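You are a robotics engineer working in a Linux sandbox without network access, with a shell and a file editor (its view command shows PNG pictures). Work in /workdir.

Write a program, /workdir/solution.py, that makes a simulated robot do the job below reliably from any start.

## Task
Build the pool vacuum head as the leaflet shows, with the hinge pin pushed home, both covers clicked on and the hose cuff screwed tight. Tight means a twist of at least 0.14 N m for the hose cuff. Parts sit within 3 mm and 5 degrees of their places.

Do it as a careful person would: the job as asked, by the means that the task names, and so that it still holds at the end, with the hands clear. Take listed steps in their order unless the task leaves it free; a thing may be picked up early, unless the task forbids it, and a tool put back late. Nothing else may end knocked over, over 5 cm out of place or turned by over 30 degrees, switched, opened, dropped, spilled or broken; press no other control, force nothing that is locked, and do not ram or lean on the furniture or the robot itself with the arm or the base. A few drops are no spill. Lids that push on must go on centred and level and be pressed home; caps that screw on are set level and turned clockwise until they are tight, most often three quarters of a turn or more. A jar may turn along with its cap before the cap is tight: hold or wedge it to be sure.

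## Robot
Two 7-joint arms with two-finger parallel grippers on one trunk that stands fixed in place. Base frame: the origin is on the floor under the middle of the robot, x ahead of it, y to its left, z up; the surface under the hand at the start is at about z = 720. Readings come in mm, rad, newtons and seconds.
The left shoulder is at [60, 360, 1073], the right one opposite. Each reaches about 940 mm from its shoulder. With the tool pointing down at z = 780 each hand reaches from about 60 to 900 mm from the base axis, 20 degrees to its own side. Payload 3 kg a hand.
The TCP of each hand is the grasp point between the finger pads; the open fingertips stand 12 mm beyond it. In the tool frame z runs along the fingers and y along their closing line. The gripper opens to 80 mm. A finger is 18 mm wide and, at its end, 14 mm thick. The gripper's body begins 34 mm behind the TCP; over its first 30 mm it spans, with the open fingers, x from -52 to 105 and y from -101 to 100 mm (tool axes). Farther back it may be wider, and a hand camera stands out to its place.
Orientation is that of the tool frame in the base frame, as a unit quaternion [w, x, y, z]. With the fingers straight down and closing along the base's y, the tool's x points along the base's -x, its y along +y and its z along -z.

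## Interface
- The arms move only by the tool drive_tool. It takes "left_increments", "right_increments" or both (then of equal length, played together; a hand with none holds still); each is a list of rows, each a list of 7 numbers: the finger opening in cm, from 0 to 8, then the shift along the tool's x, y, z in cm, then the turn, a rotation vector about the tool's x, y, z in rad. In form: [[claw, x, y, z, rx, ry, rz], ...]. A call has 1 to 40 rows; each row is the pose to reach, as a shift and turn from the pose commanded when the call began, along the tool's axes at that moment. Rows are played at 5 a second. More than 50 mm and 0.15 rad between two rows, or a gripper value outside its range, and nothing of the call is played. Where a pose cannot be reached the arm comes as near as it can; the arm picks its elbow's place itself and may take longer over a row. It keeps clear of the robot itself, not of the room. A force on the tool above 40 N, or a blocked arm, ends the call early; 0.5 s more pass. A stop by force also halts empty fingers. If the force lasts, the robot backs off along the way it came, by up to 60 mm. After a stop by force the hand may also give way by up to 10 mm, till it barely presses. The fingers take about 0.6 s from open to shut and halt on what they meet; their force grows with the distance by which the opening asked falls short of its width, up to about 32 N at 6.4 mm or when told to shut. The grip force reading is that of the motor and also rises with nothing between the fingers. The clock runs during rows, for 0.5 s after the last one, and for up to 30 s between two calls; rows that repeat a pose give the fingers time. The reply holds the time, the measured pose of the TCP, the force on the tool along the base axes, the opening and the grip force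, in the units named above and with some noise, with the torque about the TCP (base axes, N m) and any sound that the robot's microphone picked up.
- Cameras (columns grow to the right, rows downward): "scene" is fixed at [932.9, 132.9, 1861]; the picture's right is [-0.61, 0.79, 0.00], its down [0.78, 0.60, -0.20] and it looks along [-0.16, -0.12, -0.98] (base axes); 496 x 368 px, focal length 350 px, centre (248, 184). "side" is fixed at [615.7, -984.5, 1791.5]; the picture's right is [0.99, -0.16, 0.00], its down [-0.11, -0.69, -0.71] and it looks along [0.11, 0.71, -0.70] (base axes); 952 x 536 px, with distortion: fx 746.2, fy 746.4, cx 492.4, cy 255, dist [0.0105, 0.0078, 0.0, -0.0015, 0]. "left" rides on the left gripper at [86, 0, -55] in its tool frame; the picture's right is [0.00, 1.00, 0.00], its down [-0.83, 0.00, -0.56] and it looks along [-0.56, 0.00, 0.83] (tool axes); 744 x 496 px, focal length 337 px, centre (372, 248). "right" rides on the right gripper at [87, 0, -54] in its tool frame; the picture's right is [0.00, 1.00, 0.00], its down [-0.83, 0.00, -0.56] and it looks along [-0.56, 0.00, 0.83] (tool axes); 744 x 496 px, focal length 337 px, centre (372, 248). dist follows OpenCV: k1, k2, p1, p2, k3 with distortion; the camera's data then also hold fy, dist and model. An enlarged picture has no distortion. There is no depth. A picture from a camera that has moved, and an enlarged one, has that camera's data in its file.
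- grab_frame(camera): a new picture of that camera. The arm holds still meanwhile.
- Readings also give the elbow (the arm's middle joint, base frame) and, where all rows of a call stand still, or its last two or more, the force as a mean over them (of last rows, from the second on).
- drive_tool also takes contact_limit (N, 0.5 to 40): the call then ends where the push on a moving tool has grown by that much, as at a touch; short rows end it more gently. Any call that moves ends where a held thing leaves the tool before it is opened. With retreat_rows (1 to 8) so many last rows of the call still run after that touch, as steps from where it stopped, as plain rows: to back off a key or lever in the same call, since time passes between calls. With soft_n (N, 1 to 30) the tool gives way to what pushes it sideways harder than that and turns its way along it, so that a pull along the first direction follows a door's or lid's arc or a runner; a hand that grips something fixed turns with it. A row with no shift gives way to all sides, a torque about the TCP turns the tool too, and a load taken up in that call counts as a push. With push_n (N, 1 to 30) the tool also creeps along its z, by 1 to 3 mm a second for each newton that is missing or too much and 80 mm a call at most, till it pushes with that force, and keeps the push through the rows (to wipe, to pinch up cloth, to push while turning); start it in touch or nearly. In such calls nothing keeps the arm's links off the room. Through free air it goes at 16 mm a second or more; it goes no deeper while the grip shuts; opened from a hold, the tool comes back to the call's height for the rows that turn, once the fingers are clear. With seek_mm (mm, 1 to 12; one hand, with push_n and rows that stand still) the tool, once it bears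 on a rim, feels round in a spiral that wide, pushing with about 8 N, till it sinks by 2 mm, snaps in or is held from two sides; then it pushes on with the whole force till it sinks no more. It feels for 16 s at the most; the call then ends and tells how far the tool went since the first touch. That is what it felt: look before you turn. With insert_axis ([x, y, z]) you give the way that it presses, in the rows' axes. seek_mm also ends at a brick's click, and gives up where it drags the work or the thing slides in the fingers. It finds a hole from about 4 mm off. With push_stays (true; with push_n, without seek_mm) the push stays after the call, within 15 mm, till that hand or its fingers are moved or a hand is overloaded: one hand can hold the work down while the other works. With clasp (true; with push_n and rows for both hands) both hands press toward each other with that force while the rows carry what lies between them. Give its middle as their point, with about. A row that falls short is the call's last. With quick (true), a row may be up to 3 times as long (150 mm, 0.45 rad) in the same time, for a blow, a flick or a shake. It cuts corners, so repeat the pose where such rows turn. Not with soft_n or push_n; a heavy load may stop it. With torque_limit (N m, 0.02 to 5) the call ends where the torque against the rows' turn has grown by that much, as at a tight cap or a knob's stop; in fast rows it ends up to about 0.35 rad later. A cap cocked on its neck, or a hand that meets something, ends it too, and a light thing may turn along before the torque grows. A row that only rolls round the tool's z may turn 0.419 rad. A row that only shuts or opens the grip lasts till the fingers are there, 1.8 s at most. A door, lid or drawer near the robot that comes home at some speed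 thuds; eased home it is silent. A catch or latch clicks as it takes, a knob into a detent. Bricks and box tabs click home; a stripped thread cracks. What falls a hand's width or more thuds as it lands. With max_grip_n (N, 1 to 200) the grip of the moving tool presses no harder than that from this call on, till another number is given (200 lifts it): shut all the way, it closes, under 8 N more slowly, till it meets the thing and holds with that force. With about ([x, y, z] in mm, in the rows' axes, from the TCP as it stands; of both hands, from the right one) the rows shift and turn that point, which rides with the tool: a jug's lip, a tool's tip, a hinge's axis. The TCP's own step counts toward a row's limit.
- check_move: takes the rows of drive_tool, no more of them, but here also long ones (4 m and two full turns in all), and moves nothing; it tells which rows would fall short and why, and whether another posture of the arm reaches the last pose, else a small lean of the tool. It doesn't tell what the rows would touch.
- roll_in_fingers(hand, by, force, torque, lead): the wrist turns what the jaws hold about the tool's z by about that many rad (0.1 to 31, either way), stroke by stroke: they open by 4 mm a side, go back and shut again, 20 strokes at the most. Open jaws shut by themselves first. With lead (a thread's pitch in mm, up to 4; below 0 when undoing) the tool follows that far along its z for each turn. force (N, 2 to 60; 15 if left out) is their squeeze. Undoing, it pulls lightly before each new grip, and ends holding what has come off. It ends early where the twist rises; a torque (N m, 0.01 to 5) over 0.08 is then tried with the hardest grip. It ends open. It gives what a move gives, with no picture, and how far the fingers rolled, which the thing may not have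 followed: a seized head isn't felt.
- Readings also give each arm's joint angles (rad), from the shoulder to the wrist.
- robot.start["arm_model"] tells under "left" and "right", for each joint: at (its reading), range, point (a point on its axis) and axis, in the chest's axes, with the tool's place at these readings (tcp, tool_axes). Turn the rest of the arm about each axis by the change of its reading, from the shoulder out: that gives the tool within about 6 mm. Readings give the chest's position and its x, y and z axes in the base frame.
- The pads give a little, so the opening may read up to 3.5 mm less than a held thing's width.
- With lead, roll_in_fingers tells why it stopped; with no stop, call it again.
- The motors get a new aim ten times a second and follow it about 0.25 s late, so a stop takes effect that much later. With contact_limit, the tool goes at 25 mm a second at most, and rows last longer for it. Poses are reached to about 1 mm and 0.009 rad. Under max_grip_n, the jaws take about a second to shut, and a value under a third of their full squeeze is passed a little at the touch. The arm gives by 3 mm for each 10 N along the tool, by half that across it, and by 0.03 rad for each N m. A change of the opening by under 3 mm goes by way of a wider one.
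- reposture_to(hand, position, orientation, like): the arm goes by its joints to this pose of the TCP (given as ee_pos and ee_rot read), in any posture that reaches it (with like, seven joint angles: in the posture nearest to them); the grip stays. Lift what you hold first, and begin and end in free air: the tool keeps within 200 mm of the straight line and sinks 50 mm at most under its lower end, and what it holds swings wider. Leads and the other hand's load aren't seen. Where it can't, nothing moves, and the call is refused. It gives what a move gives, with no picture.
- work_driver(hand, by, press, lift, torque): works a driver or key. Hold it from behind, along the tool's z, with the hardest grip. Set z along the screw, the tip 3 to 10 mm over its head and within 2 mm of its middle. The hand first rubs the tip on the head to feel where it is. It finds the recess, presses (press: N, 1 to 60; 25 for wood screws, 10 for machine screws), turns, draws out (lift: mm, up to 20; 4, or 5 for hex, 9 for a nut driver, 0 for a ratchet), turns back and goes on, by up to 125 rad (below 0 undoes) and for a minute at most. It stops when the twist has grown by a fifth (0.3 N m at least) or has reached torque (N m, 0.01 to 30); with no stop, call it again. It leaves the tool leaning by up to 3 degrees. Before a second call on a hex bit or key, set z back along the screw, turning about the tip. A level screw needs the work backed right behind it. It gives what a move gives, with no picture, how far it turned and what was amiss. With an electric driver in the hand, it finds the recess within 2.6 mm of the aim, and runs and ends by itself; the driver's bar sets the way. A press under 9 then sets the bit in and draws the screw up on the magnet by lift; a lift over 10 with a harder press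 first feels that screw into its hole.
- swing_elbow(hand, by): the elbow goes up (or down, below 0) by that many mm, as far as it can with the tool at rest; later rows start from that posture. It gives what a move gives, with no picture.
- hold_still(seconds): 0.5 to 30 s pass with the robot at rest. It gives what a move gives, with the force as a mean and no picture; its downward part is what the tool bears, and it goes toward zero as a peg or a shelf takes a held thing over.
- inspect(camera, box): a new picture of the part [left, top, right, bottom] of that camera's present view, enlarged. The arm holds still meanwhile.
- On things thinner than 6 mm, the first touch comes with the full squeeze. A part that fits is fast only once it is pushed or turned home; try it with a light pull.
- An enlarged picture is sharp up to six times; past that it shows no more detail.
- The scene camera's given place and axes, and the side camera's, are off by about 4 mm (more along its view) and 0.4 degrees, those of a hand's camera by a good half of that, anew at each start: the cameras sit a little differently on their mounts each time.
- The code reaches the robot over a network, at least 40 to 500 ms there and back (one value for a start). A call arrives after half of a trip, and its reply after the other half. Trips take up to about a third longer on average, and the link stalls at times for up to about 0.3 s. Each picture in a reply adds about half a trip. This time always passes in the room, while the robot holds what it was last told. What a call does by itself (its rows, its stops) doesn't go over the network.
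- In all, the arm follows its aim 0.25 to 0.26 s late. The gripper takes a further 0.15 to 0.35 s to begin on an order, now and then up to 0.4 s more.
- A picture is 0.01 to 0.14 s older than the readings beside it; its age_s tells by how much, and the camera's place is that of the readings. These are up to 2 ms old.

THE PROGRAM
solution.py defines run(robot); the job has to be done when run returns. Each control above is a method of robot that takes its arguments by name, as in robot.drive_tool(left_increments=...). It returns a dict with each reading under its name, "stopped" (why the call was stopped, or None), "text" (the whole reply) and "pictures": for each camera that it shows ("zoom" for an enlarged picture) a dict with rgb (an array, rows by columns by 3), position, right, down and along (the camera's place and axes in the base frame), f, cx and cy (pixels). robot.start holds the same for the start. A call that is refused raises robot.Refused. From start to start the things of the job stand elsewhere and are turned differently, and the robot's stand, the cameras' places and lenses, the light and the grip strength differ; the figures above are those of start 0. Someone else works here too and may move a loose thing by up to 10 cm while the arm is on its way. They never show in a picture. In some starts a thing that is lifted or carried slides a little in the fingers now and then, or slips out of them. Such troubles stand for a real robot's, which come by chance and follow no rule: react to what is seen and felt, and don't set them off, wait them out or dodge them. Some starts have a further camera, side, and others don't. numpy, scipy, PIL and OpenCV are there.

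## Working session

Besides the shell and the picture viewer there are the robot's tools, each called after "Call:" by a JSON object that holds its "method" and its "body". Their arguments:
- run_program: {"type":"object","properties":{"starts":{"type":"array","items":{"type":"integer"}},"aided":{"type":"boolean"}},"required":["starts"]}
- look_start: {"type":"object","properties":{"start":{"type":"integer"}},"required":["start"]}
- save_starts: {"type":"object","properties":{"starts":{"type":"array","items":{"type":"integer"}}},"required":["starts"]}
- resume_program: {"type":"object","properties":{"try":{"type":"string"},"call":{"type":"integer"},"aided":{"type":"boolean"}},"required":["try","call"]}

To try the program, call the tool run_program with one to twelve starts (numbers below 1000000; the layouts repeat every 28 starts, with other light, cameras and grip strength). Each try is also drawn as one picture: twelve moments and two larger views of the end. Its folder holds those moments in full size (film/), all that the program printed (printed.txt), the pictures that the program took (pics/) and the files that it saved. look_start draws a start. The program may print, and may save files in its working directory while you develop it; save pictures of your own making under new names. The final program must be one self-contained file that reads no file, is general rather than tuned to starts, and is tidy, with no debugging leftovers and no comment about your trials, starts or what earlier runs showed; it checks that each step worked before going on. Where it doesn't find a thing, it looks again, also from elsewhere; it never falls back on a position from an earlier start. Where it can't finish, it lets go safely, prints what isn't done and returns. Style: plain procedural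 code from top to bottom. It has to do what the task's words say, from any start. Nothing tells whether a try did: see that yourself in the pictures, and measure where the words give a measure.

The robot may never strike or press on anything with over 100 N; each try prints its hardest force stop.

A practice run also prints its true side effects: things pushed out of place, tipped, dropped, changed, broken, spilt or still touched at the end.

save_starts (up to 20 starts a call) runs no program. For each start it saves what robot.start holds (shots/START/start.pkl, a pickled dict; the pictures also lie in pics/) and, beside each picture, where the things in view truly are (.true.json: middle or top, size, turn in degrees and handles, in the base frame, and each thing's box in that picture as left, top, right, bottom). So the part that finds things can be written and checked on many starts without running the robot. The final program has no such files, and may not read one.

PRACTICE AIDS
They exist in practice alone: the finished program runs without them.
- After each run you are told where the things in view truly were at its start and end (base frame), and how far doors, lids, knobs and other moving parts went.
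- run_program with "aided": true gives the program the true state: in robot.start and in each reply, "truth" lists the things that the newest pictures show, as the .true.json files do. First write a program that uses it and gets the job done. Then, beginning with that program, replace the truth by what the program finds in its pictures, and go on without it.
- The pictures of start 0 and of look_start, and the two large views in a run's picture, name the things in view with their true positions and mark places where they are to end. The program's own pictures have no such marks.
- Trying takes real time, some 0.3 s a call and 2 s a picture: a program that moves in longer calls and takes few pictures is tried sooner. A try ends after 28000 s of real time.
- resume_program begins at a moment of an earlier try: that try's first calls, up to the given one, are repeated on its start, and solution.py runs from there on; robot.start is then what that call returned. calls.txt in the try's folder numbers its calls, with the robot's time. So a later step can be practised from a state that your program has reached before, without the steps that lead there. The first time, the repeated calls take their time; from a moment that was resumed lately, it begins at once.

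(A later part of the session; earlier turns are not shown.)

```bash
cd /workdir && cut -c1-200 runs/022_start10/log.txt | head -75
```

```text
> survey 
  c1 t2 r 9 [449.2, -419.8, 999.1] gap 79.8 F [-0.2, -0.5, 0.3] Tz 0.0   
  c2 t4 l 6 [639.9, 260.4, 1010.2] gap 80.2 F [0.8, -0.3, -0.1] Tz 0.02   
  c4 t7 r 10 [640.8, -260.3, 1010.8] gap 79.8 F [-0.1, -0.2, 0.2] Tz 0.01   
  > find_plate 
  < find_plate None
< survey lacking [] plate[791  68 754] weight[630 274 728] weight[630 381 728] wheel[ 828 -251  747] weight[653 443 728] cuff[ 665 -194  748] weight[617 209 728] wheel[ 861 -367  747] handle[ 685 -139
> shift_plate 
  > grasp 
    plan plate [791.1  67.7 753.8] left cost 1.8 grip [  0.5   1.6 -49.2   0.  -10.    0. ]
    c6 t34 r 10 [450.3, -420.7, 999.5] gap 79.8 F [-0.1, 0.5, 0.1] Tz -0.02   
    c7 t37 l 11 [789.3, 69.4, 870.0] gap 54.1 F [0.5, 0.0, 0.1] Tz 0.03   
    p[3] plate table OK share 0.84* col 0.98 moved [ 4.6  0.7 -0.8  0.   0.2  0. ]  true_err [ 3.7  2.  -0.8]
    c9 t39 l 4 [794.5, 70.4, 800.3] gap 54.1 F [-0.4, 0.2, -0.1] Tz 0.0   
    p[4] plate table OK share 0.92* col 0.99 moved [ 0.1 -0.6 -0.4  0.  -0.   0. ]  true_err [ 3.8  1.5 -1.2]
    c11 t41 l 3 [795.8, 70.0, 799.2] gap 54.1 F [0.4, -0.8, -0.5] Tz -0.01   
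    c12 t43 l 3 [794.7, 69.9, 768.6] gap 54.1 F [0.6, 0.0, -0.1] Tz -0.02 {'contact_limit': 5}  
    c13 t45 l 4 [794.7, 69.6, 768.8] gap 40.5 F [-1.2, 0.1, -0.3] Tz -0.14   
  < grasp True
  c14 t52 l 24 [705.7, 39.6, 768.7] gap 40.2 F [-0.9, 0.3, -3.9] Tz -0.02 {'contact_limit': 12}  
  c15 t54 l 4 [706.0, 39.3, 768.4] gap 54.3 F [1.0, -0.2, -0.5] Tz 0.01   
  c16 t56 l 6 [706.1, 40.2, 813.1] gap 54.3 F [-0.4, 0.7, -0.4] Tz 0.0   
  p[5] plate table OK share 0.93* col 0.97 moved [ 0.3  2.  -1.1  0.2  0.1 -0. ]  true_err [ 3.9  1.8 -1.1]
< shift_plate True
> calibrate left
  c18 t59 l 8 [681.9, 93.9, 917.8] gap 54.3 F [-0.8, 0.5, 0.9] Tz 0.03   
  c20 t61 l 6 [633.4, 123.2, 877.5] gap 54.3 F [-0.2, -0.4, 0.6] Tz 0.0   
  c22 t65 l 16 [698.1, 72.1, 882.4] gap 54.3 F [-0.4, 0.2, 0.0] Tz 0.02   
  c24 t68 l 15 [736.8, 61.4, 860.1] gap 54.3 F [0.4, -0.4, 0.1] Tz -0.02   ['left hand out of reach, approached as far as the arm can: row 13 (row 13: the arm is stretched; short by 7.0 mm and 0.14 ra
  c26 t73 l 16 [709.0, 90.9, 882.0] gap 54.3 F [0.7, -0.6, 0.7] Tz 0.0   
< calibrate (True, np.float64(0.84), np.float64(720.4014422141793), [[-0.79, -0.56, -3.42, 0.0, -0.39, 0.04], [0.0, 0.0, 0.0, 0.0, 0.0, 0.0]])
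> calibrate right
  c28 t81 l 17 [449.3, 420.4, 1000.5] gap 54.3 F [0.1, -1.1, 1.3] Tz 0.02   
  c29 t84 r 16 [680.0, -16.0, 919.5] gap 79.8 F [-0.4, -0.7, -0.2] Tz -0.01   
  c31 t86 r 6 [631.1, -44.7, 879.5] gap 79.8 F [-0.1, -0.4, 0.0] Tz -0.01   
  c33 t91 r 16 [705.8, -10.9, 882.3] gap 79.8 F [0.7, -0.3, 0.2] Tz 0.0   
  c35 t94 r 15 [726.3, 6.9, 868.0] gap 79.8 F [0.4, 0.4, 0.4] Tz -0.02   ['right hand out of reach, approached as far as the arm can: row 9 (row 9: the arm is stretched; short by 4.0 mm and 0.087 rad)
  c37 t98 r 18 [696.7, 3.4, 883.4] gap 79.8 F [-0.4, 0.3, -1.0] Tz 0.0   
< calibrate (True, np.float64(0.83), np.float64(720.4270954026847), [[-0.79, -0.56, -3.42, 0.0, -0.39, 0.04], [0.91, 2.15, 0.74, 0.01, -0.19, -0.04]])
> press_pin 
  > install ('handle', (0, 0, 46.2), 0, 'real 110 s')
    > make_way 
      > shift_plate 
      < shift_plate False
      > grasp 
        plan cuff [ 665.1 -194.2  748.4] right cost 0.0 grip [  0.   0. -43.   0.   0.   0.]
        c39 t109 r 17 [665.1, -194.6, 868.7] gap 52.0 F [-0.6, 0.0, -0.5] Tz 0.0   
        p[16] cuff table OK share 0.91* col 1.00 moved [ 1.6 -0.  -0.   0.  -0.   0. ]  true_err [-0.3  0.7  0.4]
        c41 t111 r 4 [667.5, -194.2, 799.0] gap 52.0 F [-0.1, -0.2, 0.4] Tz 0.0   
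        p[17] cuff table OK share 0.96* col 1.00 moved [-0.2 -0.1 -0.   0.  -0.  -0. ]  true_err [-0.5  0.7  0.4]
        c43 t113 r 3 [666.5, -194.8, 799.0] gap 52.0 F [-0.5, -0.3, -0.4] Tz 0.01   
        c44 t115 r 3 [666.1, -194.7, 763.0] gap 52.0 F [0.3, 1.3, -0.1] Tz -0.04 {'contact_limit': 5}  
        c45 t117 r 4 [666.1, -194.7, 763.0] gap 37.5 F [-0.6, -0.9, -0.2] Tz 0.02   
      < grasp True
      > set_down 
        c46 t118 r 5 [666.6, -194.5, 778.3] gap 37.5 F [0.8, 0.6, -0.5] Tz 0.03   
        c47 t121 r 9 [630.1, -260.8, 789.0] gap 37.5 F [0.1, -0.1, -0.4] Tz -0.03   
        c48 t123 r 3 [630.6, -260.6, 763.3] gap 37.5 F [0.0, 0.2, 0.2] Tz -0.02 {'contact_limit': 4} STOP  the force on the tool changed by as muc 
        c49 t125 r 4 [630.6, -260.6, 763.2] gap 52.4 F [0.0, 0.9, 0.2] Tz -0.02   
        c50 t127 r 6 [630.6, -261.0, 808.0] gap 52.4 F [-0.3, 0.3, -1.2] Tz 0.02   
        > find_tumbled cuff [ 630.8 -260.3  748.7]
          c51 t131 r 17 [626.2, -257.6, 877.0] gap 52.4 F [0.4, -0.2, 0.9] Tz 0.02   
          c53 t134 r 13 [626.5, -263.5, 876.8] gap 52.4 F [0.3, -0.7, 0.0] Tz -0.02   
          c55 t138 r 13 [632.4, -264.5, 876.7] gap 52.4 F [-0.5, 0.6, 0.4] Tz 0.0   
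        < find_tumbled True [18, 19, 20] 0.88*/0.88/0.40/0.88/0.29/0.31/0.41/0.27/0.29 [ 630.6 -259.6  720.5   -0.1   -0.3   59.7] true_err [-0.6  0.4  0.5] 10s
      < set_down None
    < make_way None
  < install None
  > install ('handle', (0, 0, 46.2), 3, 'real 137 s')
    > make_way 
      > shift_plate 
      < shift_plate False
      > survey 
        c57 t170 l 10 [639.5, 259.5, 1010.6] gap 54.3 F [0.1, 0.4, 1.1] Tz -0.01   
        c59 t174 r 17 [640.3, -260.1, 1010.4] gap 52.4 F [-0.3, -0.3, 1.0] Tz 0.01   
```

```bash
cd /workdir && awk '/install \(.weight., \(0, -69/{f=1} /install \(.weight., \(0, 69/{f=0} f' runs/022_start1/log.txt | cut -c1-200; grep -h "out of reach" runs/022_start*/log.txt | cut -c1-50,120-260 | head -20
```

```text
> install ('weight', (0, -69, 22), 0, 'real 307 s')
  > grasp 
    plan weight [676.4 320.1 727.5] left cost 5.6 grip [  0.   0. -11.   0.   0. -90.]
    c186 t352 l 16 [677.2, 318.4, 826.0] gap 69.4 F [-0.1, 0.4, -0.5] Tz 0.0   
    p[62] weight table OK share 0.95* col 1.00 moved [ 0.4  1.1 -0.  -0.   0.   0.3]  true_err [ 0.2  0.3 -0.5]
    c188 t354 l 4 [674.7, 322.2, 755.9] gap 69.4 F [0.0, -0.1, -0.1] Tz -0.03   
    p[63] weight table OK share 0.99* col 1.00 moved [ 0.1 -0.5 -0.  -0.   0.   0.7]  true_err [ 0.5 -0.  -0.5]
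    c190 t355 l 3 [677.3, 320.6, 757.2] gap 69.4 F [1.7, -1.0, 0.4] Tz 0.01   
    c191 t357 l 3 [675.8, 321.3, 738.7] gap 69.4 F [0.9, 0.5, -0.3] Tz 0.01 {'contact_limit': 5}  
    c192 t359 l 4 [675.7, 321.3, 738.6] gap 55.9 F [0.0, 0.2, 0.3] Tz 0.04   
  < grasp True
  > put_in 
    c193 t361 l 5 [676.6, 320.6, 756.0] gap 55.9 F [-0.1, 0.9, -1.7] Tz 0.07   
    c194 t365 l 17 [663.1, -77.4, 782.4] gap 55.5 F [-0.2, 0.2, -1.0] Tz 0.01   
    > line_up 
      p[64] plate table OK share 0.88* col 0.83 moved [-0.1 -0.3 -0.   0.  -0.   0. ]  true_err [0.2 1.1 0.4]
      p[64] weight left OK share 0.85* col 0.94 moved [ 0.6 -0.3 -0.2 -0.1 -0.  -0. ]  true_err [-1.1  1.5  1.9]
      c196 t367 l 3 [660.6, -77.6, 761.7] gap 55.3 F [-0.2, -0.5, -1.4] Tz 0.01 {'contact_limit': 4}  
      p[65] plate table OK share 0.89* col 0.89 moved [-0.   0.1 -0.  -0.  -0.  -0. ]  true_err [0.2 1.1 0.3]
      p[65] weight left OK share 0.73/0.84* col 0.92 moved [-0.6  0.1 -1.5 -0.1  0.   0. ]  true_err [0.4 0.7 0.9]
      c198 t369 l 3 [658.4, -76.5, 763.4] gap 55.3 F [0.1, 0.3, -0.8] Tz -0.01 {'contact_limit': 4}  
      p[66] plate table OK share 0.87* col 0.85 moved [ 0.  -0.1 -0.1 -0.  -0.   0. ]  true_err [0.2 1.  0.2]
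      p[66] weight left OK share 0.88* col 0.97 moved [-0.8 -0.4 -0.8  0.  -0.   0.1]  true_err [0.4 1.8 1.3]
      c200 t371 l 3 [657.3, -76.5, 762.6] gap 55.3 F [-0.9, 0.2, -1.5] Tz 0.0 {'contact_limit': 4}  
    < line_up True
    > push_in 
      c201 t373 l 5 [656.2, -77.7, 761.2] gap 55.3 F [0.0, -0.6, 0.1] Tz 0.01 {'contact_limit': 4} STOP  the force on the tool changed by as muc 
      p[67] plate table OK share 0.89* col 0.90 moved [-0.2  0.1 -0.1 -0.  -0.   0. ]  true_err [-0.   1.1  0.2]
      p[67] weight left OK share 0.89* col 0.99 moved [-0.8 -0.4 -0.8 -0.  -0.   0.1]  true_err [0.3 1.1 0.9]
    < push_in False
    c203 t375 l 3 [657.5, -77.0, 762.6] gap 55.3 F [0.3, -0.1, -1.1] Tz -0.01   
    > line_up 
      p[68] plate table OK share 0.88* col 0.88 moved [ 0.1  0.  -0.  -0.  -0.  -0. ]  true_err [0.  1.1 0.1]
      p[68] weight left OK share 0.91* col 0.98 moved [-0.8 -0.4 -0.8  0.  -0.   0.1]  true_err [0.4 1.8 1.6]
      c205 t376 l 3 [657.5, -77.4, 762.9] gap 55.3 F [0.3, 0.5, -1.6] Tz 0.02 {'contact_limit': 4}  
    < line_up True
    > push_in 
      c206 t378 l 5 [657.9, -77.5, 760.4] gap 55.3 F [-0.3, -0.4, -2.1] Tz -0.03 {'contact_limit': 4} STOP  the force on the tool changed by as muc 
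      p[69] plate table OK share 0.87* col 0.90 moved [-0.3  0.2  0.1 -0.  -0.  -0.1]  true_err [-0.2  1.4  0.2]
      p[69] weight left OK share 0.90* col 0.98 moved [-0.7 -0.5 -0.9 -0.  -0.   0. ]  true_err [0.  1.5 1.3]
    < push_in False
    c208 t380 l 3 [658.2, -77.7, 762.9] gap 55.3 F [-0.6, 0.3, -1.6] Tz 0.01   
    > line_up 
      p[70] plate table OK share 0.86* col 0.88 moved [-0.1 -0.2 -0.   0.  -0.   0. ]  true_err [-0.3  1.2  0.2]
      p[70] weight left OK share 0.86* col 0.96 moved [-0.8 -0.4 -0.8  0.  -0.   0.1]  true_err [0.1 1.2 0.9]
      c210 t382 l 3 [658.1, -77.0, 763.5] gap 55.3 F [-0.1, -0.8, -1.7] Tz 0.0 {'contact_limit': 4}  
    < line_up True
    > push_in 
      c211 t383 l 5 [657.9, -77.7, 755.7] gap 55.3 F [-0.1, 0.2, -0.9] Tz 0.0 {'contact_limit': 4}  
      p[71] plate table OK share 0.89* col 0.88 moved [ 0.1  0.1  0.  -0.  -0.  -0. ]  true_err [-0.2  1.3  0.2]
      p[71] weight left OK share 0.33/0.98* col 0.99 moved [-0.6  0.1 -1.6 -0.1  0.   0. ]  true_err [-0.3  0.9  0. ]
    < push_in True
  < put_in True
  > leave 
    c213 t386 l 4 [657.9, -77.7, 755.8] gap 63.1 F [0.0, 0.0, 0.2] Tz 0.02   
    c214 t388 l 6 [656.7, -77.5, 800.1] gap 63.1 F [-0.1, -0.3, -0.2] Tz 0.0   
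    c215 t389 l 3 [656.8, -77.4, 805.3] gap 70.1 F [-0.1, -0.8, -0.9] Tz -0.02   
    p[72] plate table OK share 0.91* col 0.86 moved [ 0.  -0.2  0.1 -0.  -0.  -0. ]  true_err [-0.2  1.1  0.3]
    p[72] weight plate OK share 0.91* col 0.97 moved [-0.1  0.4  1.2 -0.9  0.  -0. ] place [ -0.6 -68.3  22.2] true_err [-0.3  0.9  0.4]
  < leave None
< install None
> install ('weight', (0, -69, 22), 0, 'real 521 s')
  > grasp 
    plan weight [658.2 -79.3 740.9] left cost 9.7 grip [  0.   0. -11.   0.   0. -90.]
    c337 t644 r 17 [449.3, -421.5, 1001.1] gap 70.4 F [-0.2, -1.1, -0.1] Tz 0.03   
    c338 t648 l 19 [655.5, -77.0, 845.6] gap 70.3 F [0.6, 0.5, -0.2] Tz -0.03   
    p[117] plate table OK share 0.89* col 0.87 moved [-0.2  1.1 -0.   0.  -0.1  0.1]  true_err [ 0.2  1.4 -0.1]
    p[117] weight plate OK share 0.66/0.98* col 0.97 moved [ 0.4  0.5 -2.  -6.9  0.1  0.2] place [ -0.7 -70.3  19. ] true_err [-0.3 -0.8 -3.1]
    c340 t650 l 4 [658.3, -78.4, 767.2] gap 70.3 F [-0.2, 0.1, 0.0] Tz -0.02   
    p[118] plate table OK share 0.90* col 0.91 moved [ 0.1 -0.1  0.   0.  -0.   0. ]  true_err [ 0.2  1.4 -0.1]
    p[118] weight plate OK share 0.77/0.97* col 0.98 moved [ 0.2 -1.   2.4  0.6 -0.1 -0. ] place [ -0.9 -69.4  21.4] true_err [-0.3  0.  -0.7]
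    c342 t652 l 3 [658.1, -78.7, 770.8] gap 70.3 F [0.2, -0.5, -0.3] Tz -0.01   
    c343 t654 l 3 [657.9, -78.6, 751.7] gap 70.3 F [-0.1, -0.4, 0.5] Tz 0.01 {'contact_limit': 5}  
    c344 t656 l 4 [658.0, -78.7, 752.0] gap 63.2 F [0.5, -0.7, -0.9] Tz -0.02   
    c345 t658 l 4 [658.0, -78.7, 752.0] gap 69.9 F [-0.6, 0.4, -0.4] Tz -0.02   
    c346 t659 l 6 [658.3, -79.3, 794.4] gap 69.9 F [0.2, 0.2, 0.4] Tz -0.01   
    > find_tumbled weight [657.7 -78.  741.3]
      c347 t664 l 20 [444.8, 416.7, 1001.1] gap 69.9 F [0.2, -0.2, 0.4] Tz 0.04   
      c348 t668 r 15 [657.4, -73.0, 867.7] gap 70.4 F [0.5, 0.6, 0.2] Tz -0.01   
      c350 t671 r 12 [654.5, -77.6, 867.3] gap 70.4 F [0.8, -0.3, 0.9] Tz -0.02   
      c352 t675 r 13 [656.3, -80.4, 867.7] gap 70.4 F [0.9, -0.5, 0.7] Tz -0.01   
    < find_tumbled True [119, 120, 121] 0.78/0.48/0.54/0.49/0.43/0.50/0.41/0.78*/0.67 [657.5 -78.9 741.7   2.5   1.2 178.3] true_err [ 0.5 -0.9 -0.3] 13s
  < grasp False
  > survey 
    c354 t683 r 17 [449.6, -419.8, 1001.0] gap 70.4 F [0.5, -0.1, 0.7] Tz -0.01   
    c355 t686 l 10 [643.1, 260.2, 1008.7] gap 69.9 F [0.3, -0.5, -0.9] Tz 0.0   
    c357 t689 r 10 [640.8, -260.5, 1009.5] gap 70.4 F [0.4, -0.6, -0.3] Tz -0.02   
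    p[122] plate table OK share 0.83* col 0.99 moved [ 0.  -0.5  0.  -0.1  0.1 -0.3]  true_err [ 0.2 -0.1 -0.1]
    p[122] cuff table FAIL share 0.00* col 0.00 moved [0. 0. 0. 0. 0. 0.]  true_err [-0.  -0.4 -0.3]
    p[123] cuff table OK share 0.80* col 1.00 moved [ 0.1  0.1  0.   0.  -0.   0. ]  true_err [ 0.1 -0.3 -0.3]
    p[122] cover table OK share 0.83* col 0.99 moved [ 0.6  0.2 -0.  -0.  -0.  -0. ]  true_err [  0.    1.2 -16.3]
    p[122] cover table OK share 0.78* col 0.98 moved [ 0.6 -0.3 -0.   0.  -0.  -0. ]  true_err [  0.2   1.2 -16.5]
    > inspect 
      c359 t692 l 10 [446.1, 420.4, 1002.0] gap 69.9 F [0.1, -0.2, -0.4] Tz -0.01   
      c360 t695 r 11 [642.1, 10.6, 928.6] gap 70.4 F [0.9, 0.0, -0.4] Tz -0.01   
      c362 t699 r 13 [638.3, -21.7, 929.5] gap 70.4 F [-0.2, -0.2, -0.5] Tz 0.02   
      c364 t702 r 13 [662.9, -34.4, 929.6] gap 70.4 F [0.1, 0.2, -0.6] Tz 0.03   
      p[124, 125, 126] plate table OK share 0.74* col 0.86 moved [-0.6 -0.7 -0.1  0.  -0.   0. ]  true_err [-0.5 -0.8 -0.3]
      p[124, 125, 126] weight plate OK share 0.83* col 0.83 moved [-0.1 -0.   0.3  0.2 -0.  -0. ] place [  0.9 131.8  21.4] true_err [-0.1 -0.1 -1.2]
      p[124, 125, 126] weight plate OK share 0.78* col 0.94 moved [ 0.3  0.1  0.3 -0.2  0.4 -0.3] place [   0.2 -131.4   20.5] true_err [ 0.2 -1.1 -1.4]
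      p[124, 125, 126] wheel plate OK share 0.69* col 1.00 moved [-1.1  0.4  0.4  0.1  0.   0.2] place [ -55.9 -100.7   23. ] true_err [-0.6 -1.   0.2]
      p[124, 125, 126] pin plate OK share 0.74* col 0.82 moved [-0.1  0.1  0.1  0.1  0.  -0. ] place [  0.1 -20.1  45.9] true_err [ 0.1 -0.4 -0.3]
      p[124, 125, 126] weight plate OK share 0.89* col 1.00 moved [-0.  -0.   0.4 -0.1  0.4  0.3] place [-0.7 70.1 21.8] true_err [-0.2  0.3 -0.6]
      p[124, 125, 126] wheel plate OK share 0.54* col 1.00 moved [-2.3  0.3  0.2  0.3  0.  -0.4] place [  53.  -100.5   23.9] true_err [-1.8 -0.4  0.7]
      p[124, 125, 126] wheel plate OK share 0.74* col 1.00 moved [ 0.2 -0.1  0.4  0.2  0.   0.1] place [-55.4 100.4  23.6] true_err [-0.6  0.8  0.4]
      p[124, 125, 126] wheel plate OK share 0.61* col 0.98 moved [-0.  -0.1  0.5  0.3  0.   0.1] place [54.9 99.6 24.3] true_err [-0.4  0.4  0.6]
      p[124, 125, 126] handle plate OK share 0.75* col 1.00 moved [0.1 0.1 0.4 0.2 0.1 0.1] place [-0.7 -0.7 46.8] true_err [-0.7  0.1  0.5]
      p[124, 125, 126] weight plate OK share 0.86* col 0.99 moved [-0.7 -0.7 -0.6  5.9  1.2 -0.6] place [ -0.4 -69.6  21.1] true_err [ 0.2 -1.3 -1. ]
    < inspect None
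  < survey lacking [] plate[661 -10 753] cuff[ 739 -290  748] cover[834 294 714] cover[846 473 713]
< install None
> install ('weight', (0, -69, 22), 3, 'real 566 s')
  > grasp 
    plan weight [657.2 -79.3 741. ] left cost 9.5 grip [  0.   0. -11.   0.   0. -90.]
    c366 t712 r 17 [449.4, -420.9, 1000.3] gap 70.4 F [-0.2, -0.5, 0.7] Tz -0.01   
    c367 t716 l 19 [660.8, -77.6, 842.1] gap 69.9 F [0.1, -1.2, 0.7] Tz 0.03   
    p[127] plate table OK share 0.89* col 0.83 moved [ 0.1  1.1  0.1  0.  -0.1  0.1]  true_err [-0.3  0.4 -0.1]
    p[127] weight plate OK share 0.67/0.99* col 1.00 moved [ 0.4  0.5 -1.8 -8.3  1.1  0.8] place [ -0.8 -70.3  19.4] true_err [-0.  -0.9 -2.5]
    c369 t718 l 4 [657.9, -79.3, 769.8] gap 69.9 F [0.7, -0.4, -0.1] Tz 0.03   
    p[128] plate table OK share 0.89* col 0.90 moved [ 0.1  0.  -0.   0.  -0.   0. ]  true_err [-0.3  0.4 -0.1]
    p[128] weight plate OK share 0.84* col 0.93 moved [0.1 0.1 0.9 0.8 0.  0. ] place [ -0.9 -70.4  20.3] true_err [ 0.  -1.  -1.7]
    c371 t720 l 3 [657.8, -79.4, 770.0] gap 69.9 F [0.6, -0.1, -0.4] Tz -0.04   
    c372 t722 l 3 [655.9, -80.5, 750.6] gap 70.1 F [1.4, 0.2, 2.1] Tz 0.01 {'contact_limit': 5}  
    c373 t724 l 4 [655.4, -80.4, 750.4] gap 63.3 F [1.5, 0.2, 3.4] Tz -0.3   
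    c374 t726 l 4 [655.2, -80.6, 749.2] gap 70.4 F [1.1, -1.1, -0.4] Tz 0.0   
    c375 t727 l 6 [656.1, -78.2, 795.2] gap 70.4 F [0.4, 0.0, -0.3] Tz 0.02   
    > find_tumbled weight [657.  -79.  740.3]
      c376 t732 l 20 [446.6, 421.3, 1000.6] gap 70.4 F [-0.5, 0.9, -0.2] Tz 0.0   
      c377 t736 r 15 [655.3, -74.4, 866.5] gap 70.4 F [0.0, 0.7, -0.1] Tz -0.01   
      c379 t739 r 12 [654.8, -79.0, 868.0] gap 70.4 F [0.2, -0.2, -0.7] Tz 0.01   
      c381 t742 r 13 [656.2, -80.6, 867.5] gap 70.4 F [0.2, -0.2, -0.7] Tz 0.02   
    < find_tumbled True [129, 130, 131] 0.77/0.48/0.46/0.77/0.57/0.32/0.47/0.43/0.77* [653.5 -78.4 742.  179.3  -2.4  -2.8] true_err [-0.5 -0.4  0. ] 13s
  < grasp False
  > survey 
    c383 t751 r 17 [451.7, -420.2, 998.8] gap 70.4 F [0.1, -0.3, 0.1] Tz -0.01   
    c384 t754 l 10 [643.1, 257.9, 1007.9] gap 70.4 F [0.9, -0.5, -0.7] Tz -0.04   
    c386 t757 r 10 [638.7, -257.7, 1006.0] gap 70.4 F [0.0, -0.2, -0.5] Tz 0.0   
    p[132] plate table OK share 0.82* col 0.95 moved [-4.1 -0.1  0.  -0.1  0.1 -0.1]  true_err [-0.4  0.4 -0.1]
    p[132] cuff table FAIL share 0.00* col 0.00 moved [0. 0. 0. 0. 0. 0.]  true_err [ 0.1 -0.3 -0.3]
    p[133] cuff table OK share 0.84* col 1.00 moved [-0.  -0.1  0.  -0.  -0.   0. ]  true_err [ 0.1 -0.4 -0.3]
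    p[132] cover table OK share 0.84* col 0.97 moved [-0.  -0.3 -0.   0.   0.  -0. ]  true_err [  0.    1.5 -16.3]
    p[132] cover table OK share 0.77* col 0.99 moved [-0.3 -0.4 -0.   0.   0.   0. ]  true_err [  0.1   1.7 -16.5]
    > inspect 
      c388 t760 l 10 [451.3, 420.8, 1001.8] gap 70.4 F [0.6, -0.5, -0.3] Tz 0.01   
      c389 t763 r 10 [641.5, 7.9, 935.1] gap 70.4 F [0.5, -0.1, -0.4] Tz 0.02   
      c391 t766 r 13 [631.7, -21.1, 927.1] gap 70.4 F [-1.0, -0.7, -0.1] Tz 0.01   
      c393 t770 r 12 [659.1, -34.0, 930.2] gap 70.4 F [-1.1, 0.2, 1.0] Tz -0.01   
      p[134, 135, 136] plate table OK share 0.73* col 0.86 moved [-0.1 -0.8 -0.   0.  -0.   0. ]  true_err [-0.5 -0.4 -0.1]
      p[134, 135, 136] weight plate OK share 0.82* col 0.85 moved [-1.   0.4 -0.3  0.1 -0.4 -0.4] place [ -0.2 132.2  21.1] true_err [-0.3 -0.3 -1.4]
      p[134, 135, 136] weight plate OK share 0.80* col 0.94 moved [-0.2 -0.  -0.2 -0.   0.  -0.1] place [   0.  -131.5   20.4] true_err [ 0.1 -1.8 -1.4]
      p[134, 135, 136] wheel plate OK share 0.67* col 1.00 moved [ 0.3 -0.1 -0.  -0.4 -0.  -0. ] place [ -55.6 -100.8   23. ] true_err [-0.2 -0.9  0.3]
      p[134, 135, 136] pin plate OK share 0.71* col 0.81 moved [ 0.2 -0.1  0.1  0.   0.   0.1] place [  0.3 -20.2  46. ] true_err [ 0.2 -0.1  0.9]
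      p[134, 135, 136] weight plate OK share 0.93* col 1.00 moved [-0.  -0.1  0.1 -0.1  0.3  0.2] place [-0.7 70.  21.9] true_err [-0.3 -0.5 -0.4]
      p[134, 135, 136] wheel plate OK share 0.61* col 1.00 moved [ 1.9 -0.1  0.  -0.1 -0.   0.3] place [  54.9 -100.6   24. ] true_err [-0.7 -0.2  0.9]
      p[134, 135, 136] wheel plate OK share 0.72* col 1.00 moved [-0.3 -0.1 -0.   0.  -0.  -0.4] place [-55.7 100.3  23.6] true_err [-0.1  0.1  0.4]
      p[134, 135, 136] wheel plate OK share 0.58* col 0.99 moved [-0.6  0.4 -0.1 -0.5 -0.   0.6] place [ 54.3 100.   24.2] true_err [-0.2  0.3  0.6]
      p[134, 135, 136] handle plate OK share 0.74* col 1.00 moved [-0.3 -0.   0.  -0.1  0.   0.5] place [-1.  -0.7 46.9] true_err [-1.  -0.9  0.6]
      p[134, 135, 136] weight plate OK share 0.80* col 1.00 moved [ 4.1 -0.6  0.  -3.8  0.3  0.9] place [ -0.4 -69.3  21.8] true_err [-0.7 -0.6 -0.1]
    < inspect None
  < survey lacking [] plate[657  -9 754] cuff[ 739 -290  748] cover[834 294 714] cover[846 474 713]
< install None
> install ('weight', (0, -69, 22), 6, 'real 613 s')
  > grasp 
    plan weight [653.3 -78.6 741.9] left cost 11.3 grip [  0.   0. -11.   0.   0. -90.]
    c395 t779 r 17 [449.8, -423.0, 998.5] gap 70.4 F [-1.3, 0.2, -0.6] Tz 0.0   
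    c396 t784 l 19 [651.0, -79.8, 844.9] gap 70.4 F [-0.5, -0.3, -0.4] Tz -0.02   
    p[137] plate table OK share 0.89* col 0.86 moved [-0.2  1.4  0.   0.  -0.1  0.1]  true_err [-0.7  1.  -0.1]
    p[137] weight plate OK share 0.48/0.86* col 1.00 moved [0.7 0.1 1.6 6.6 0.6 0.4] place [  0.3 -69.5  20.3] true_err [-0.2  0.5 -1.7]
    c398 t786 l 4 [653.6, -78.1, 769.5] gap 70.4 F [-0.7, 0.1, 0.3] Tz -0.01   
    p[138] plate table OK share 0.91* col 0.90 moved [ 0.1 -0.2  0.1 -0.  -0.   0.1]  true_err [-0.6  0.8 -0. ]
    p[138] weight plate OK share 0.85* col 0.99 moved [-0.1  0.1 -0.9 -0.5  0.  -0. ] place [  0.1 -69.7  21.2] true_err [-0.2  0.1 -0.7]
< truncated lines 172-412 >
...ce [   1.1 -131.    20.8] true_err [ 0.1 -1.4 -1.3]
        p[175, 176, 177] wheel plate OK share 0.73* col 1.00 moved [-0.2 -0.  -0.1  0.   0.  -0.2] place [ -54.7 -100.9   23.1] true_err [-0.4 -0.9  0.2]
        p[175, 176, 177] pin plate OK share 0.74* col 0.84 moved [ 0.   0.  -0.1  0.1  0.  -0.1] place [ -0.2 -20.2  45.8] true_err [-0.1 -0.2  0.7]
        p[175, 176, 177] weight plate OK share 0.90* col 1.00 moved [ 0.3  0.3 -0.6  0.2 -0.4 -0.3] place [ 0.  70.  21.6] true_err [-0.3  0.4 -0.7]
        p[175, 176, 177] wheel plate OK share 0.62* col 1.00 moved [ 0.  -0.  -0.1  0.1  0.  -0. ] place [  55.3 -100.5   24.2] true_err [-0.4 -0.3  0.8]
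        p[175, 176, 177] wheel plate OK share 0.72* col 1.00 moved [ 0.2 -0.  -0.2 -0.5 -0.  -0.3] place [-54.9 100.1  23.5] true_err [-0.9 -0.1  0.4]
        p[175, 176, 177] wheel plate OK share 0.61* col 0.99 moved [ 0.3  0.1 -0.5 -0.4 -0.  -0.3] place [55.4 99.9 24. ] true_err [-0.7 -0.   0.5]
        p[175, 176, 177] handle plate OK share 0.74* col 1.00 moved [ 0.3  0.  -0.3 -0.2 -0.  -0. ] place [ 0.5 -0.3 46.5] true_err [-0.3  0.1  0.3]
        p[175, 176, 177] weight plate OK share 0.83* col 1.00 moved [ 0.1  0.  -0.1 -1.9  0.3 -0.7] place [ -0.8 -69.2  21.9] true_err [-0.2 -0.6 -0.3]
      < inspect None
    < survey lacking [] plate[658  -9 754] cuff[ 739 -290  748] cover[834 294 714] cover[846 473 713]
  < make_way None
< install None
> install ('cover', (0, -100, 32.1), 27, 'real 780 s')
  > make_way 
    > shift_plate 
    < shift_plate False
    > survey 
      c503 t986 r 17 [452.9, -418.0, 998.0] gap 69.6 F [-0.3, -0.1, 0.6] Tz 0.0   
      c504 t989 l 10 [640.0, 257.0, 1010.2] gap 69.3 F [-0.1, -1.0, 0.0] Tz 0.0   
      c506 t992 r 10 [638.8, -262.5, 1009.9] gap 69.6 F [-0.1, -0.2, -0.3] Tz -0.02   
      p[178] plate table OK share 0.82* col 0.96 moved [ 0.3  0.7  0.  -0.1  0.  -0.1]  true_err [ 0.   0.2 -0.2]
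      p[178] cuff table FAIL share 0.00* col 0.00 moved [0. 0. 0. 0. 0. 0.]  true_err [ 0.  -0.5 -0.3]
      p[179] cuff table OK share 0.78* col 1.00 moved [ 0.2  0.3  0.   0.  -0.  -0. ]  true_err [ 0.2 -0.2 -0.3]
      p[178] cover table OK share 0.84* col 0.98 moved [ 0.2 -0.2 -0.  -0.   0.   0. ]  true_err [  0.    1.5 -16.3]
      p[178] cover table OK share 0.76* col 0.98 moved [ 0.1 -0.4  0.   0.   0.  -0. ]  true_err [  0.2   1.6 -16.5]
      > inspect 
        c508 t996 l 10 [447.5, 425.3, 1001.0] gap 69.3 F [-1.4, 0.5, 0.2] Tz 0.03   
        c509 t998 r 11 [638.1, 9.4, 929.2] gap 69.6 F [0.3, 0.8, 0.4] Tz 0.01   
        c511 t1002 r 12 [635.4, -18.4, 929.5] gap 69.6 F [-0.1, -0.4, 0.1] Tz 0.0   
        c513 t1006 r 13 [660.0, -35.7, 928.9] gap 69.6 F [-0.2, 0.2, -0.1] Tz -0.01   
        p[180, 181, 182] plate table OK share 0.75* col 0.87 moved [-0.3 -0.7 -0.1  0.  -0.   0. ]  true_err [-0.3 -0.5 -0.3]
        p[180, 181, 182] weight plate OK share 0.86* col 0.83 moved [ 0.1  0.1  0.  -0.1 -0.   0. ] place [ -0.1 132.3  20.8] true_err [ 0.3  0.6 -1.7]
        p[180, 181, 182] weight plate OK share 0.81* col 1.00 moved [ 0.2 -0.3 -0.6  0.1 -0.2  0.1] place [   1.4 -131.3   20.3] true_err [ 0.2 -1.8 -1.8]
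        p[180, 181, 182] wheel plate OK share 0.69* col 1.00 moved [ 0.1 -0.2 -0.2 -0.2 -0.   0.3] place [ -54.7 -101.1   22.9] true_err [-0.4 -1.1  0. ]
        p[180, 181, 182] pin plate OK share 0.76* col 0.82 moved [ 0.  -0.1 -0.   0.1  0.  -0.1] place [ -0.2 -20.4  45.8] true_err [-0.1 -0.3  0.7]
        p[180, 181, 182] weight plate OK share 0.91* col 0.99 moved [-0.  -0.   0.  -0.1  0.1  0. ] place [ 0.  70.  21.6] true_err [-0.3  0.4 -0.8]
        p[180, 181, 182] wheel plate OK share 0.65* col 1.00 moved [ 0.1 -0.1 -0.3  0.3  0.   0. ] place [  55.4 -100.6   23.8] true_err [-0.4 -0.4  0.5]
        p[180, 181, 182] wheel plate OK share 0.73* col 1.00 moved [-0.   0.2 -0.2  0.2  0.   0.2] place [-54.9 100.3  23.3] true_err [-0.8  0.1  0.1]
        p[180, 181, 182] wheel plate OK share 0.62* col 0.98 moved [-0.1  0.2 -0.1  0.2  0.   0.2] place [ 55.3 100.1  23.9] true_err [-0.7  0.1  0.2]
        p[180, 181, 182] handle plate OK share 0.74* col 1.00 moved [ 0.  -0.1 -0.  -0.3  0.   0. ] place [ 0.5 -0.4 46.5] true_err [-0.3  0.1  0.2]
        p[180, 181, 182] weight plate OK share 0.85* col 1.00 moved [ 0.3 -0.2 -0.5 -0.5  0.  -0.4] place [ -0.6 -69.4  21.4] true_err [ 0.  -0.8 -0.8]
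      < inspect None
    < survey lacking [] plate[658  -9 753] cuff[ 739 -290  748] cover[834 294 714] cover[846 474 713]
  < make_way None
< install None
> install ('cover', (0, -100, 32.1), 30, 'real 802 s')
  > make_way 
    > shift_plate 
    < shift_plate False
    > survey 
      c515 t1014 r 17 [449.8, -421.4, 997.9] gap 69.6 F [-0.2, 0.4, -0.1] Tz 0.02   
      c516 t1016 l 10 [640.5, 255.9, 1010.7] gap 69.3 F [0.7, -1.0, -0.1] Tz 0.04   
      c518 t1019 r 10 [636.4, -256.3, 1009.9] gap 69.6 F [0.9, 0.2, 0.4] Tz 0.01   
      p[183] plate table OK share 0.82* col 0.97 moved [ 0.2  0.7  0.  -0.1  0.   0. ]  true_err [-0.1  0.3 -0.2]
      p[183] cuff table FAIL share 0.00* col 0.00 moved [0. 0. 0. 0. 0. 0.]  true_err [ 0.2 -0.2 -0.3]
      p[184] cuff table OK share 0.83* col 1.00 moved [ 0.1 -0.2  0.   0.  -0.   0. ]  true_err [ 0.4 -0.4 -0.3]
      p[183] cover table OK share 0.84* col 0.97 moved [-0.3  0.   0.  -0.  -0.  -0. ]  true_err [ -0.3   1.5 -16.3]
      p[183] cover table OK share 0.77* col 0.99 moved [-0.2  0.4  0.   0.   0.   0. ]  true_err [ -0.2   1.4 -16.5]
      > inspect 
        c520 t1023 l 10 [451.1, 419.9, 997.0] gap 69.3 F [0.2, 0.1, -0.2] Tz -0.02   
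        c521 t1026 r 10 [645.0, 4.2, 928.4] gap 69.6 F [-0.3, -0.3, -0.2] Tz -0.02   
        c523 t1029 r 13 [633.2, -18.0, 931.4] gap 69.6 F [-0.3, 0.4, 0.7] Tz 0.01   
        c525 t1033 r 13 [659.7, -33.2, 928.8] gap 69.6 F [-0.2, 0.0, 0.1] Tz -0.02   
        p[185, 186, 187] plate table OK share 0.71* col 0.88 moved [-0.  -0.7  0.1  0.   0.   0. ]  true_err [-0.2 -0.5 -0.2]
        p[185, 186, 187] weight plate OK share 0.85* col 0.84 moved [-0.2 -0.1  0.1 -0.3  0.  -0.2] place [ -0.3 132.2  21. ] true_err [ 0.2  0.6 -1.5]
        p[185, 186, 187] weight plate OK share 0.77* col 0.96 moved [-0.2  0.3  0.6 -0.2  0.5 -0.3] place [   1.1 -131.    20.9] true_err [ 0.3 -1.4 -1. ]
        p[185, 186, 187] wheel plate OK share 0.70* col 1.00 moved [-0.1 -0.2 -0.1 -0.4 -0.   0.2] place [ -54.8 -101.3   22.8] true_err [-0.3 -1.3  0.2]
        p[185, 186, 187] pin plate OK share 0.75* col 0.83 moved [-0.1 -0.1 -0.1  0.1  0.  -0.1] place [ -0.2 -20.4  45.7] true_err [ 0.1 -0.3  0.7]
        p[185, 186, 187] weight plate OK share 0.86* col 1.00 moved [-0.2 -0.1  0.1 -0.2  0.3  0. ] place [-0.2 69.9 21.7] true_err [-0.4  0.3 -0.6]
        p[185, 186, 187] wheel plate OK share 0.64* col 1.00 moved [-0.3  0.1  0.1  0.1  0.  -0.3] place [  55.1 -100.5   23.9] true_err [-0.5 -0.3  0.8]
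        p[185, 186, 187] wheel plate OK share 0.70* col 1.00 moved [-0.  -0.1  0.3  0.1 -0.  -0.3] place [-54.9 100.1  23.6] true_err [-0.7 -0.   0.5]
        p[185, 186, 187] wheel plate OK share 0.63* col 0.99 moved [-0.1 -0.   0.1  0.1 -0.  -0. ] place [ 55.3 100.1  24. ] true_err [-0.6  0.1  0.3]
        p[185, 186, 187] handle plate OK share 0.72* col 1.00 moved [-0.2 -0.1  0.  -0.  -0.  -0. ] place [ 0.3 -0.5 46.5] true_err [-0.3  0.   0.3]
        p[185, 186, 187] weight plate OK share 0.75* col 1.00 moved [-0.1  0.   0.3  0.5  0.   0.4] place [ -0.7 -69.3  21.7] true_err [ 0.1 -0.7 -0.3]
      < inspect None
    < survey lacking [] plate[658  -9 754] cuff[ 739 -290  748] cover[834 294 714] cover[846 473 713]
  < make_way None
< install None
> install ('cover', (0, -100, 32.1), 33, 'real 823 s')
  > make_way 
    > shift_plate 
    < shift_plate False
    > survey 
      c527 t1042 r 17 [451.0, -420.3, 997.4] gap 69.6 F [-0.6, 0.7, -0.1] Tz -0.03   
      c528 t1045 l 10 [640.9, 262.5, 1011.6] gap 69.3 F [-0.1, -0.8, -0.4] Tz -0.02   
      c530 t1048 r 10 [640.0, -257.7, 1008.2] gap 69.6 F [-0.6, -0.3, 0.5] Tz -0.02   
      p[188] plate table OK share 0.83* col 0.98 moved [ 0.1  0.8  0.  -0.   0.  -0. ]  true_err [-0.   0.4 -0.1]
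      p[188] cuff table FAIL share 0.00* col 0.00 moved [0. 0. 0. 0. 0. 0.]  true_err [ 0.4 -0.4 -0.3]
      p[189] cuff table OK share 0.80* col 1.00 moved [-0.3  0.2  0.  -0.  -0.  -0. ]  true_err [ 0.  -0.3 -0.3]
      p[188] cover table OK share 0.85* col 0.97 moved [ 0.1 -0.1 -0.  -0.   0.   0. ]  true_err [ -0.1   1.6 -16.3]
      p[188] cover table OK share 0.77* col 0.98 moved [ 0.1 -0.3  0.   0.  -0.  -0. ]  true_err [  0.1   1.7 -16.5]
      > inspect 
        c532 t1052 l 10 [447.4, 421.9, 995.8] gap 69.3 F [-0.7, 0.2, -0.7] Tz -0.01   
        c533 t1055 r 10 [637.2, 8.8, 931.6] gap 69.6 F [-0.1, 0.2, 0.5] Tz -0.02   
        c535 t1058 r 12 [635.8, -20.6, 929.1] gap 69.6 F [-0.1, -0.3, -0.6] Tz 0.01   
        c537 t1062 r 13 [660.1, -35.3, 929.8] gap 69.6 F [-0.4, 0.4, 0.0] Tz -0.04   
        p[190, 191, 192] plate table OK share 0.73* col 0.86 moved [-0.2 -0.9  0.1  0.1 -0.   0. ]  true_err [-0.3 -0.5 -0. ]
        p[190, 191, 192] weight plate OK share 0.81* col 0.83 moved [-0.  -0.3  0.4  0.4  0.   0.3] place [ -0.3 131.9  21.4] true_err [ 0.1  0.3 -0.9]
        p[190, 191, 192] weight plate OK share 0.81* col 1.00 moved [ 0.1  0.  -0.2  0.4 -0.   0. ] place [   1.2 -130.9   20.7] true_err [ 0.1 -1.4 -1. ]
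        p[190, 191, 192] wheel plate OK share 0.71* col 1.00 moved [ 0.1  0.4  0.4  0.3  0.  -0.8] place [ -54.6 -100.9   23.2] true_err [-0.3 -1.   0.7]
        p[190, 191, 192] pin plate OK share 0.75* col 0.84 moved [ 0.   0.2  0.2  0.  -0.  -0. ] place [ -0.2 -20.2  45.9] true_err [-0.1 -0.2  1.1]
        p[190, 191, 192] weight plate OK share 0.90* col 1.00 moved [-0.  -0.3  0.7 -0.1 -0.1  0.2] place [-0.2 69.6 22.4] true_err [-0.6 -0.   0.2]
        p[190, 191, 192] wheel plate OK share 0.63* col 1.00 moved [ 0.   0.2  0.4 -0.2 -0.   0.2] place [  55.1 -100.3   24.3] true_err [-0.6 -0.2  1.2]
        p[190, 191, 192] wheel plate OK share 0.75* col 1.00 moved [-0.1 -0.2  0.1 -0.3  0.   0.3] place [-55.   99.9  23.8] true_err [-0.9 -0.3  0.8]
        p[190, 191, 192] wheel plate OK share 0.61* col 0.98 moved [-0.2 -0.1  0.6  0.3  0.   0.1] place [55.  99.9 24.5] true_err [-1.1 -0.1  0.9]
        p[190, 191, 192] handle plate OK share 0.76* col 1.00 moved [-0.1  0.1  0.5  0.3  0.1  0.1] place [ 0.2 -0.4 47. ] true_err [-0.6  0.1  0.8]
        p[190, 191, 192] weight plate OK share 0.81* col 0.99 moved [ 0.1 -0.2 -0.2 -4.2 -0.2  0.2] place [ -0.5 -69.5  21.5] true_err [ 0.1 -1.  -0.4]
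      < inspect None
    < survey lacking [] plate[658 -10 754] cuff[ 739 -290  748] cover[834 295 714] cover[846 474 713]
  < make_way None
< install None
> install ('weight', (0, -69, 22), 12, 'real 843 s')
  > grasp 
    plan weight [654.1 -79.  741.6] left cost 11.6 grip [  0.   0. -11.   0.   0. -90.]
    c539 t1071 r 17 [450.8, -420.3, 1001.4] gap 69.6 F [0.0, -0.6, -0.2] Tz -0.02   
    c540 t1076 l 19 [654.6, -81.2, 840.5] gap 69.3 F [0.2, 0.3, 0.3] Tz 0.0   
    p[193] plate table OK share 0.91* col 0.85 moved [ 0.1  1.3 -0.1  0.  -0.   0.1]  true_err [-0.2  0.7 -0.1]
    p[193] weight plate OK share 0.75/0.97* col 1.00 moved [-0.3 -0.6 -2.4  7.4  0.1 -0.1] place [ -0.9 -70.4  19.1] true_err [-0.1 -0.6 -2.9]
    c542 t1078 l 4 [653.3, -77.3, 770.3] gap 69.3 F [0.0, -0.8, 0.4] Tz -0.02   
    p[194] plate table OK share 0.89* col 0.88 moved [-0.1 -0.   0.1 -0.  -0.   0. ]  true_err [-0.4  0.7  0. ]
    p[194] weight plate OK share 0.87* col 1.00 moved [-0.1 -0.2  1.2 -0.3  0.1  0. ] place [ -1.  -70.6  20.3] true_err [-0.3 -0.8 -1.5]
    c544 t1080 l 3 [653.9, -77.9, 772.0] gap 69.3 F [-0.4, 0.3, -0.5] Tz -0.02   
    c545 t1082 l 3 [654.7, -78.3, 752.3] gap 69.3 F [-0.2, -0.4, 0.6] Tz -0.03 {'contact_limit': 5}  
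    c546 t1083 l 4 [655.1, -78.5, 753.0] gap 55.3 F [-0.2, 0.9, 2.9] Tz 0.0   
  < grasp True
  > put_in 
    c547 t1085 l 5 [653.6, -80.0, 768.7] gap 55.3 F [-0.3, 0.2, -1.5] Tz 0.04   
    c548 t1087 l 6 [654.3, -75.6, 784.0] gap 55.3 F [0.8, 0.1, -1.1] Tz 0.01   
    > line_up 
      p[195] plate table OK share 0.88* col 0.85 moved [-0.1  0.1  0.1 -0.  -0.  -0.1]  true_err [-0.5  0.8  0.1]
      p[195] weight left OK share 0.93* col 0.99 moved [-0.1  0.7  0.8 -0.   0.  -0. ]  true_err [-0.2 -0.4 -0.7]
      c550 t1089 l 3 [653.5, -75.1, 762.6] gap 55.3 F [0.6, 0.6, -1.3] Tz -0.01 {'contact_limit': 4}  
      p[196] plate table OK share 0.90* col 0.88 moved [-0.1 -0.  -0.   0.  -0.   0. ]  true_err [-0.6  0.7  0.1]
      p[196] weight left OK share 0.90* col 1.00 moved [-0.2  0.6  0.9  0.   0.   0. ]  true_err [-1.   0.  -1.2]
      c552 t1091 l 3 [653.5, -75.1, 762.7] gap 55.3 F [-0.9, -0.1, -1.8] Tz -0.02 {'contact_limit': 4}  
      p[197] plate table OK share 0.89* col 0.89 moved [-0.  0. -0.  0. -0. -0.]  true_err [-0.6  0.8  0.1]
      p[197] weight left OK share 0.93* col 1.00 moved [-0.2  0.6  0.9  0.   0.   0. ]  true_err [-1.   0.  -1.2]
      c554 t1093 l 3 [654.4, -76.5, 763.1] gap 55.3 F [-0.9, 0.2, -0.6] Tz -0.03 {'contact_limit': 4}  
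      p[198] plate table OK share 0.88* col 0.90 moved [-0.  -0.  -0.1  0.  -0.   0. ]  true_err [-0.6  0.8  0. ]
      p[198] weight left OK share 0.90* col 0.97 moved [-0.2  0.6  0.9  0.   0.  -0. ]  true_err [-0.3 -0.5 -0.9]
      c556 t1095 l 3 [655.2, -76.9, 763.6] gap 55.3 F [-0.1, -0.5, -1.2] Tz -0.01 {'contact_limit': 4}  
    < line_up True
    > push_in 
      c557 t1097 l 5 [655.5, -77.8, 756.8] gap 55.3 F [-0.9, -1.8, -1.2] Tz -0.03 {'contact_limit': 4}  
      p[199] plate table OK share 0.90* col 0.90 moved [ 0.1 -0.1  0.1 -0.  -0.   0. ]  true_err [-0.6  0.7  0.1]
      p[199] weight left OK share 0.82* col 0.94 moved [-0.1  0.5  0.8 -0.  -0.  -0. ]  true_err [-0.2 -0.4 -0.8]
    < push_in True
  < put_in True
  > leave 
    c559 t1099 l 4 [655.7, -77.4, 756.8] gap 62.6 F [-0.3, -1.0, -0.1] Tz -0.03   
    c560 t1101 l 6 [654.4, -77.9, 800.5] gap 62.6 F [-0.7, 0.8, -0.2] Tz 0.01   
    c561 t1102 l 3 [655.3, -78.2, 805.1] gap 69.7 F [-1.3, 0.3, 0.5] Tz 0.02   
    p[200] plate table OK share 0.89* col 0.88 moved [-0.1 -0.1  0.   0.  -0.  -0. ]  true_err [-0.6  0.6  0.1]
    p[200] weight plate OK share 0.94* col 0.90 moved [-0.1 -0.2 -1.  -0.1 -0.3  0.1] place [  0.4 -68.9  21.5] true_err [-0.3 -0.3 -0.4]
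  < leave None
< install None
c563 t1107 l 20 [447.6, 421.2, 997.8] gap 69.7 F [-0.1, -0.2, -0.1] Tz 0.01   
  c35 t92 r 15 [703.7, -10.2, 856.2] gap 79.9 F [- as the arm can: row 15 (row 15: the arm is stretched; short by 4.0 mm and 0.017 rad)']
  c24 t68 l 15 [736.8, 61.4, 860.1] gap 54.3 F [0.as the arm can: row 13 (row 13: the arm is stretched; short by 7.0 mm and 0.14 rad)']
  c35 t94 r 15 [726.3, 6.9, 868.0] gap 79.8 F [0.4s the arm can: row 9 (row 9: the arm is stretched; short by 4.0 mm and 0.087 rad)']
  c36 t95 r 15 [692.6, 11.1, 858.0] gap 80.0 F [-0 as the arm can: row 15 (row 15: the arm is stretched; short by 3.0 mm and 0.017 rad)']
```

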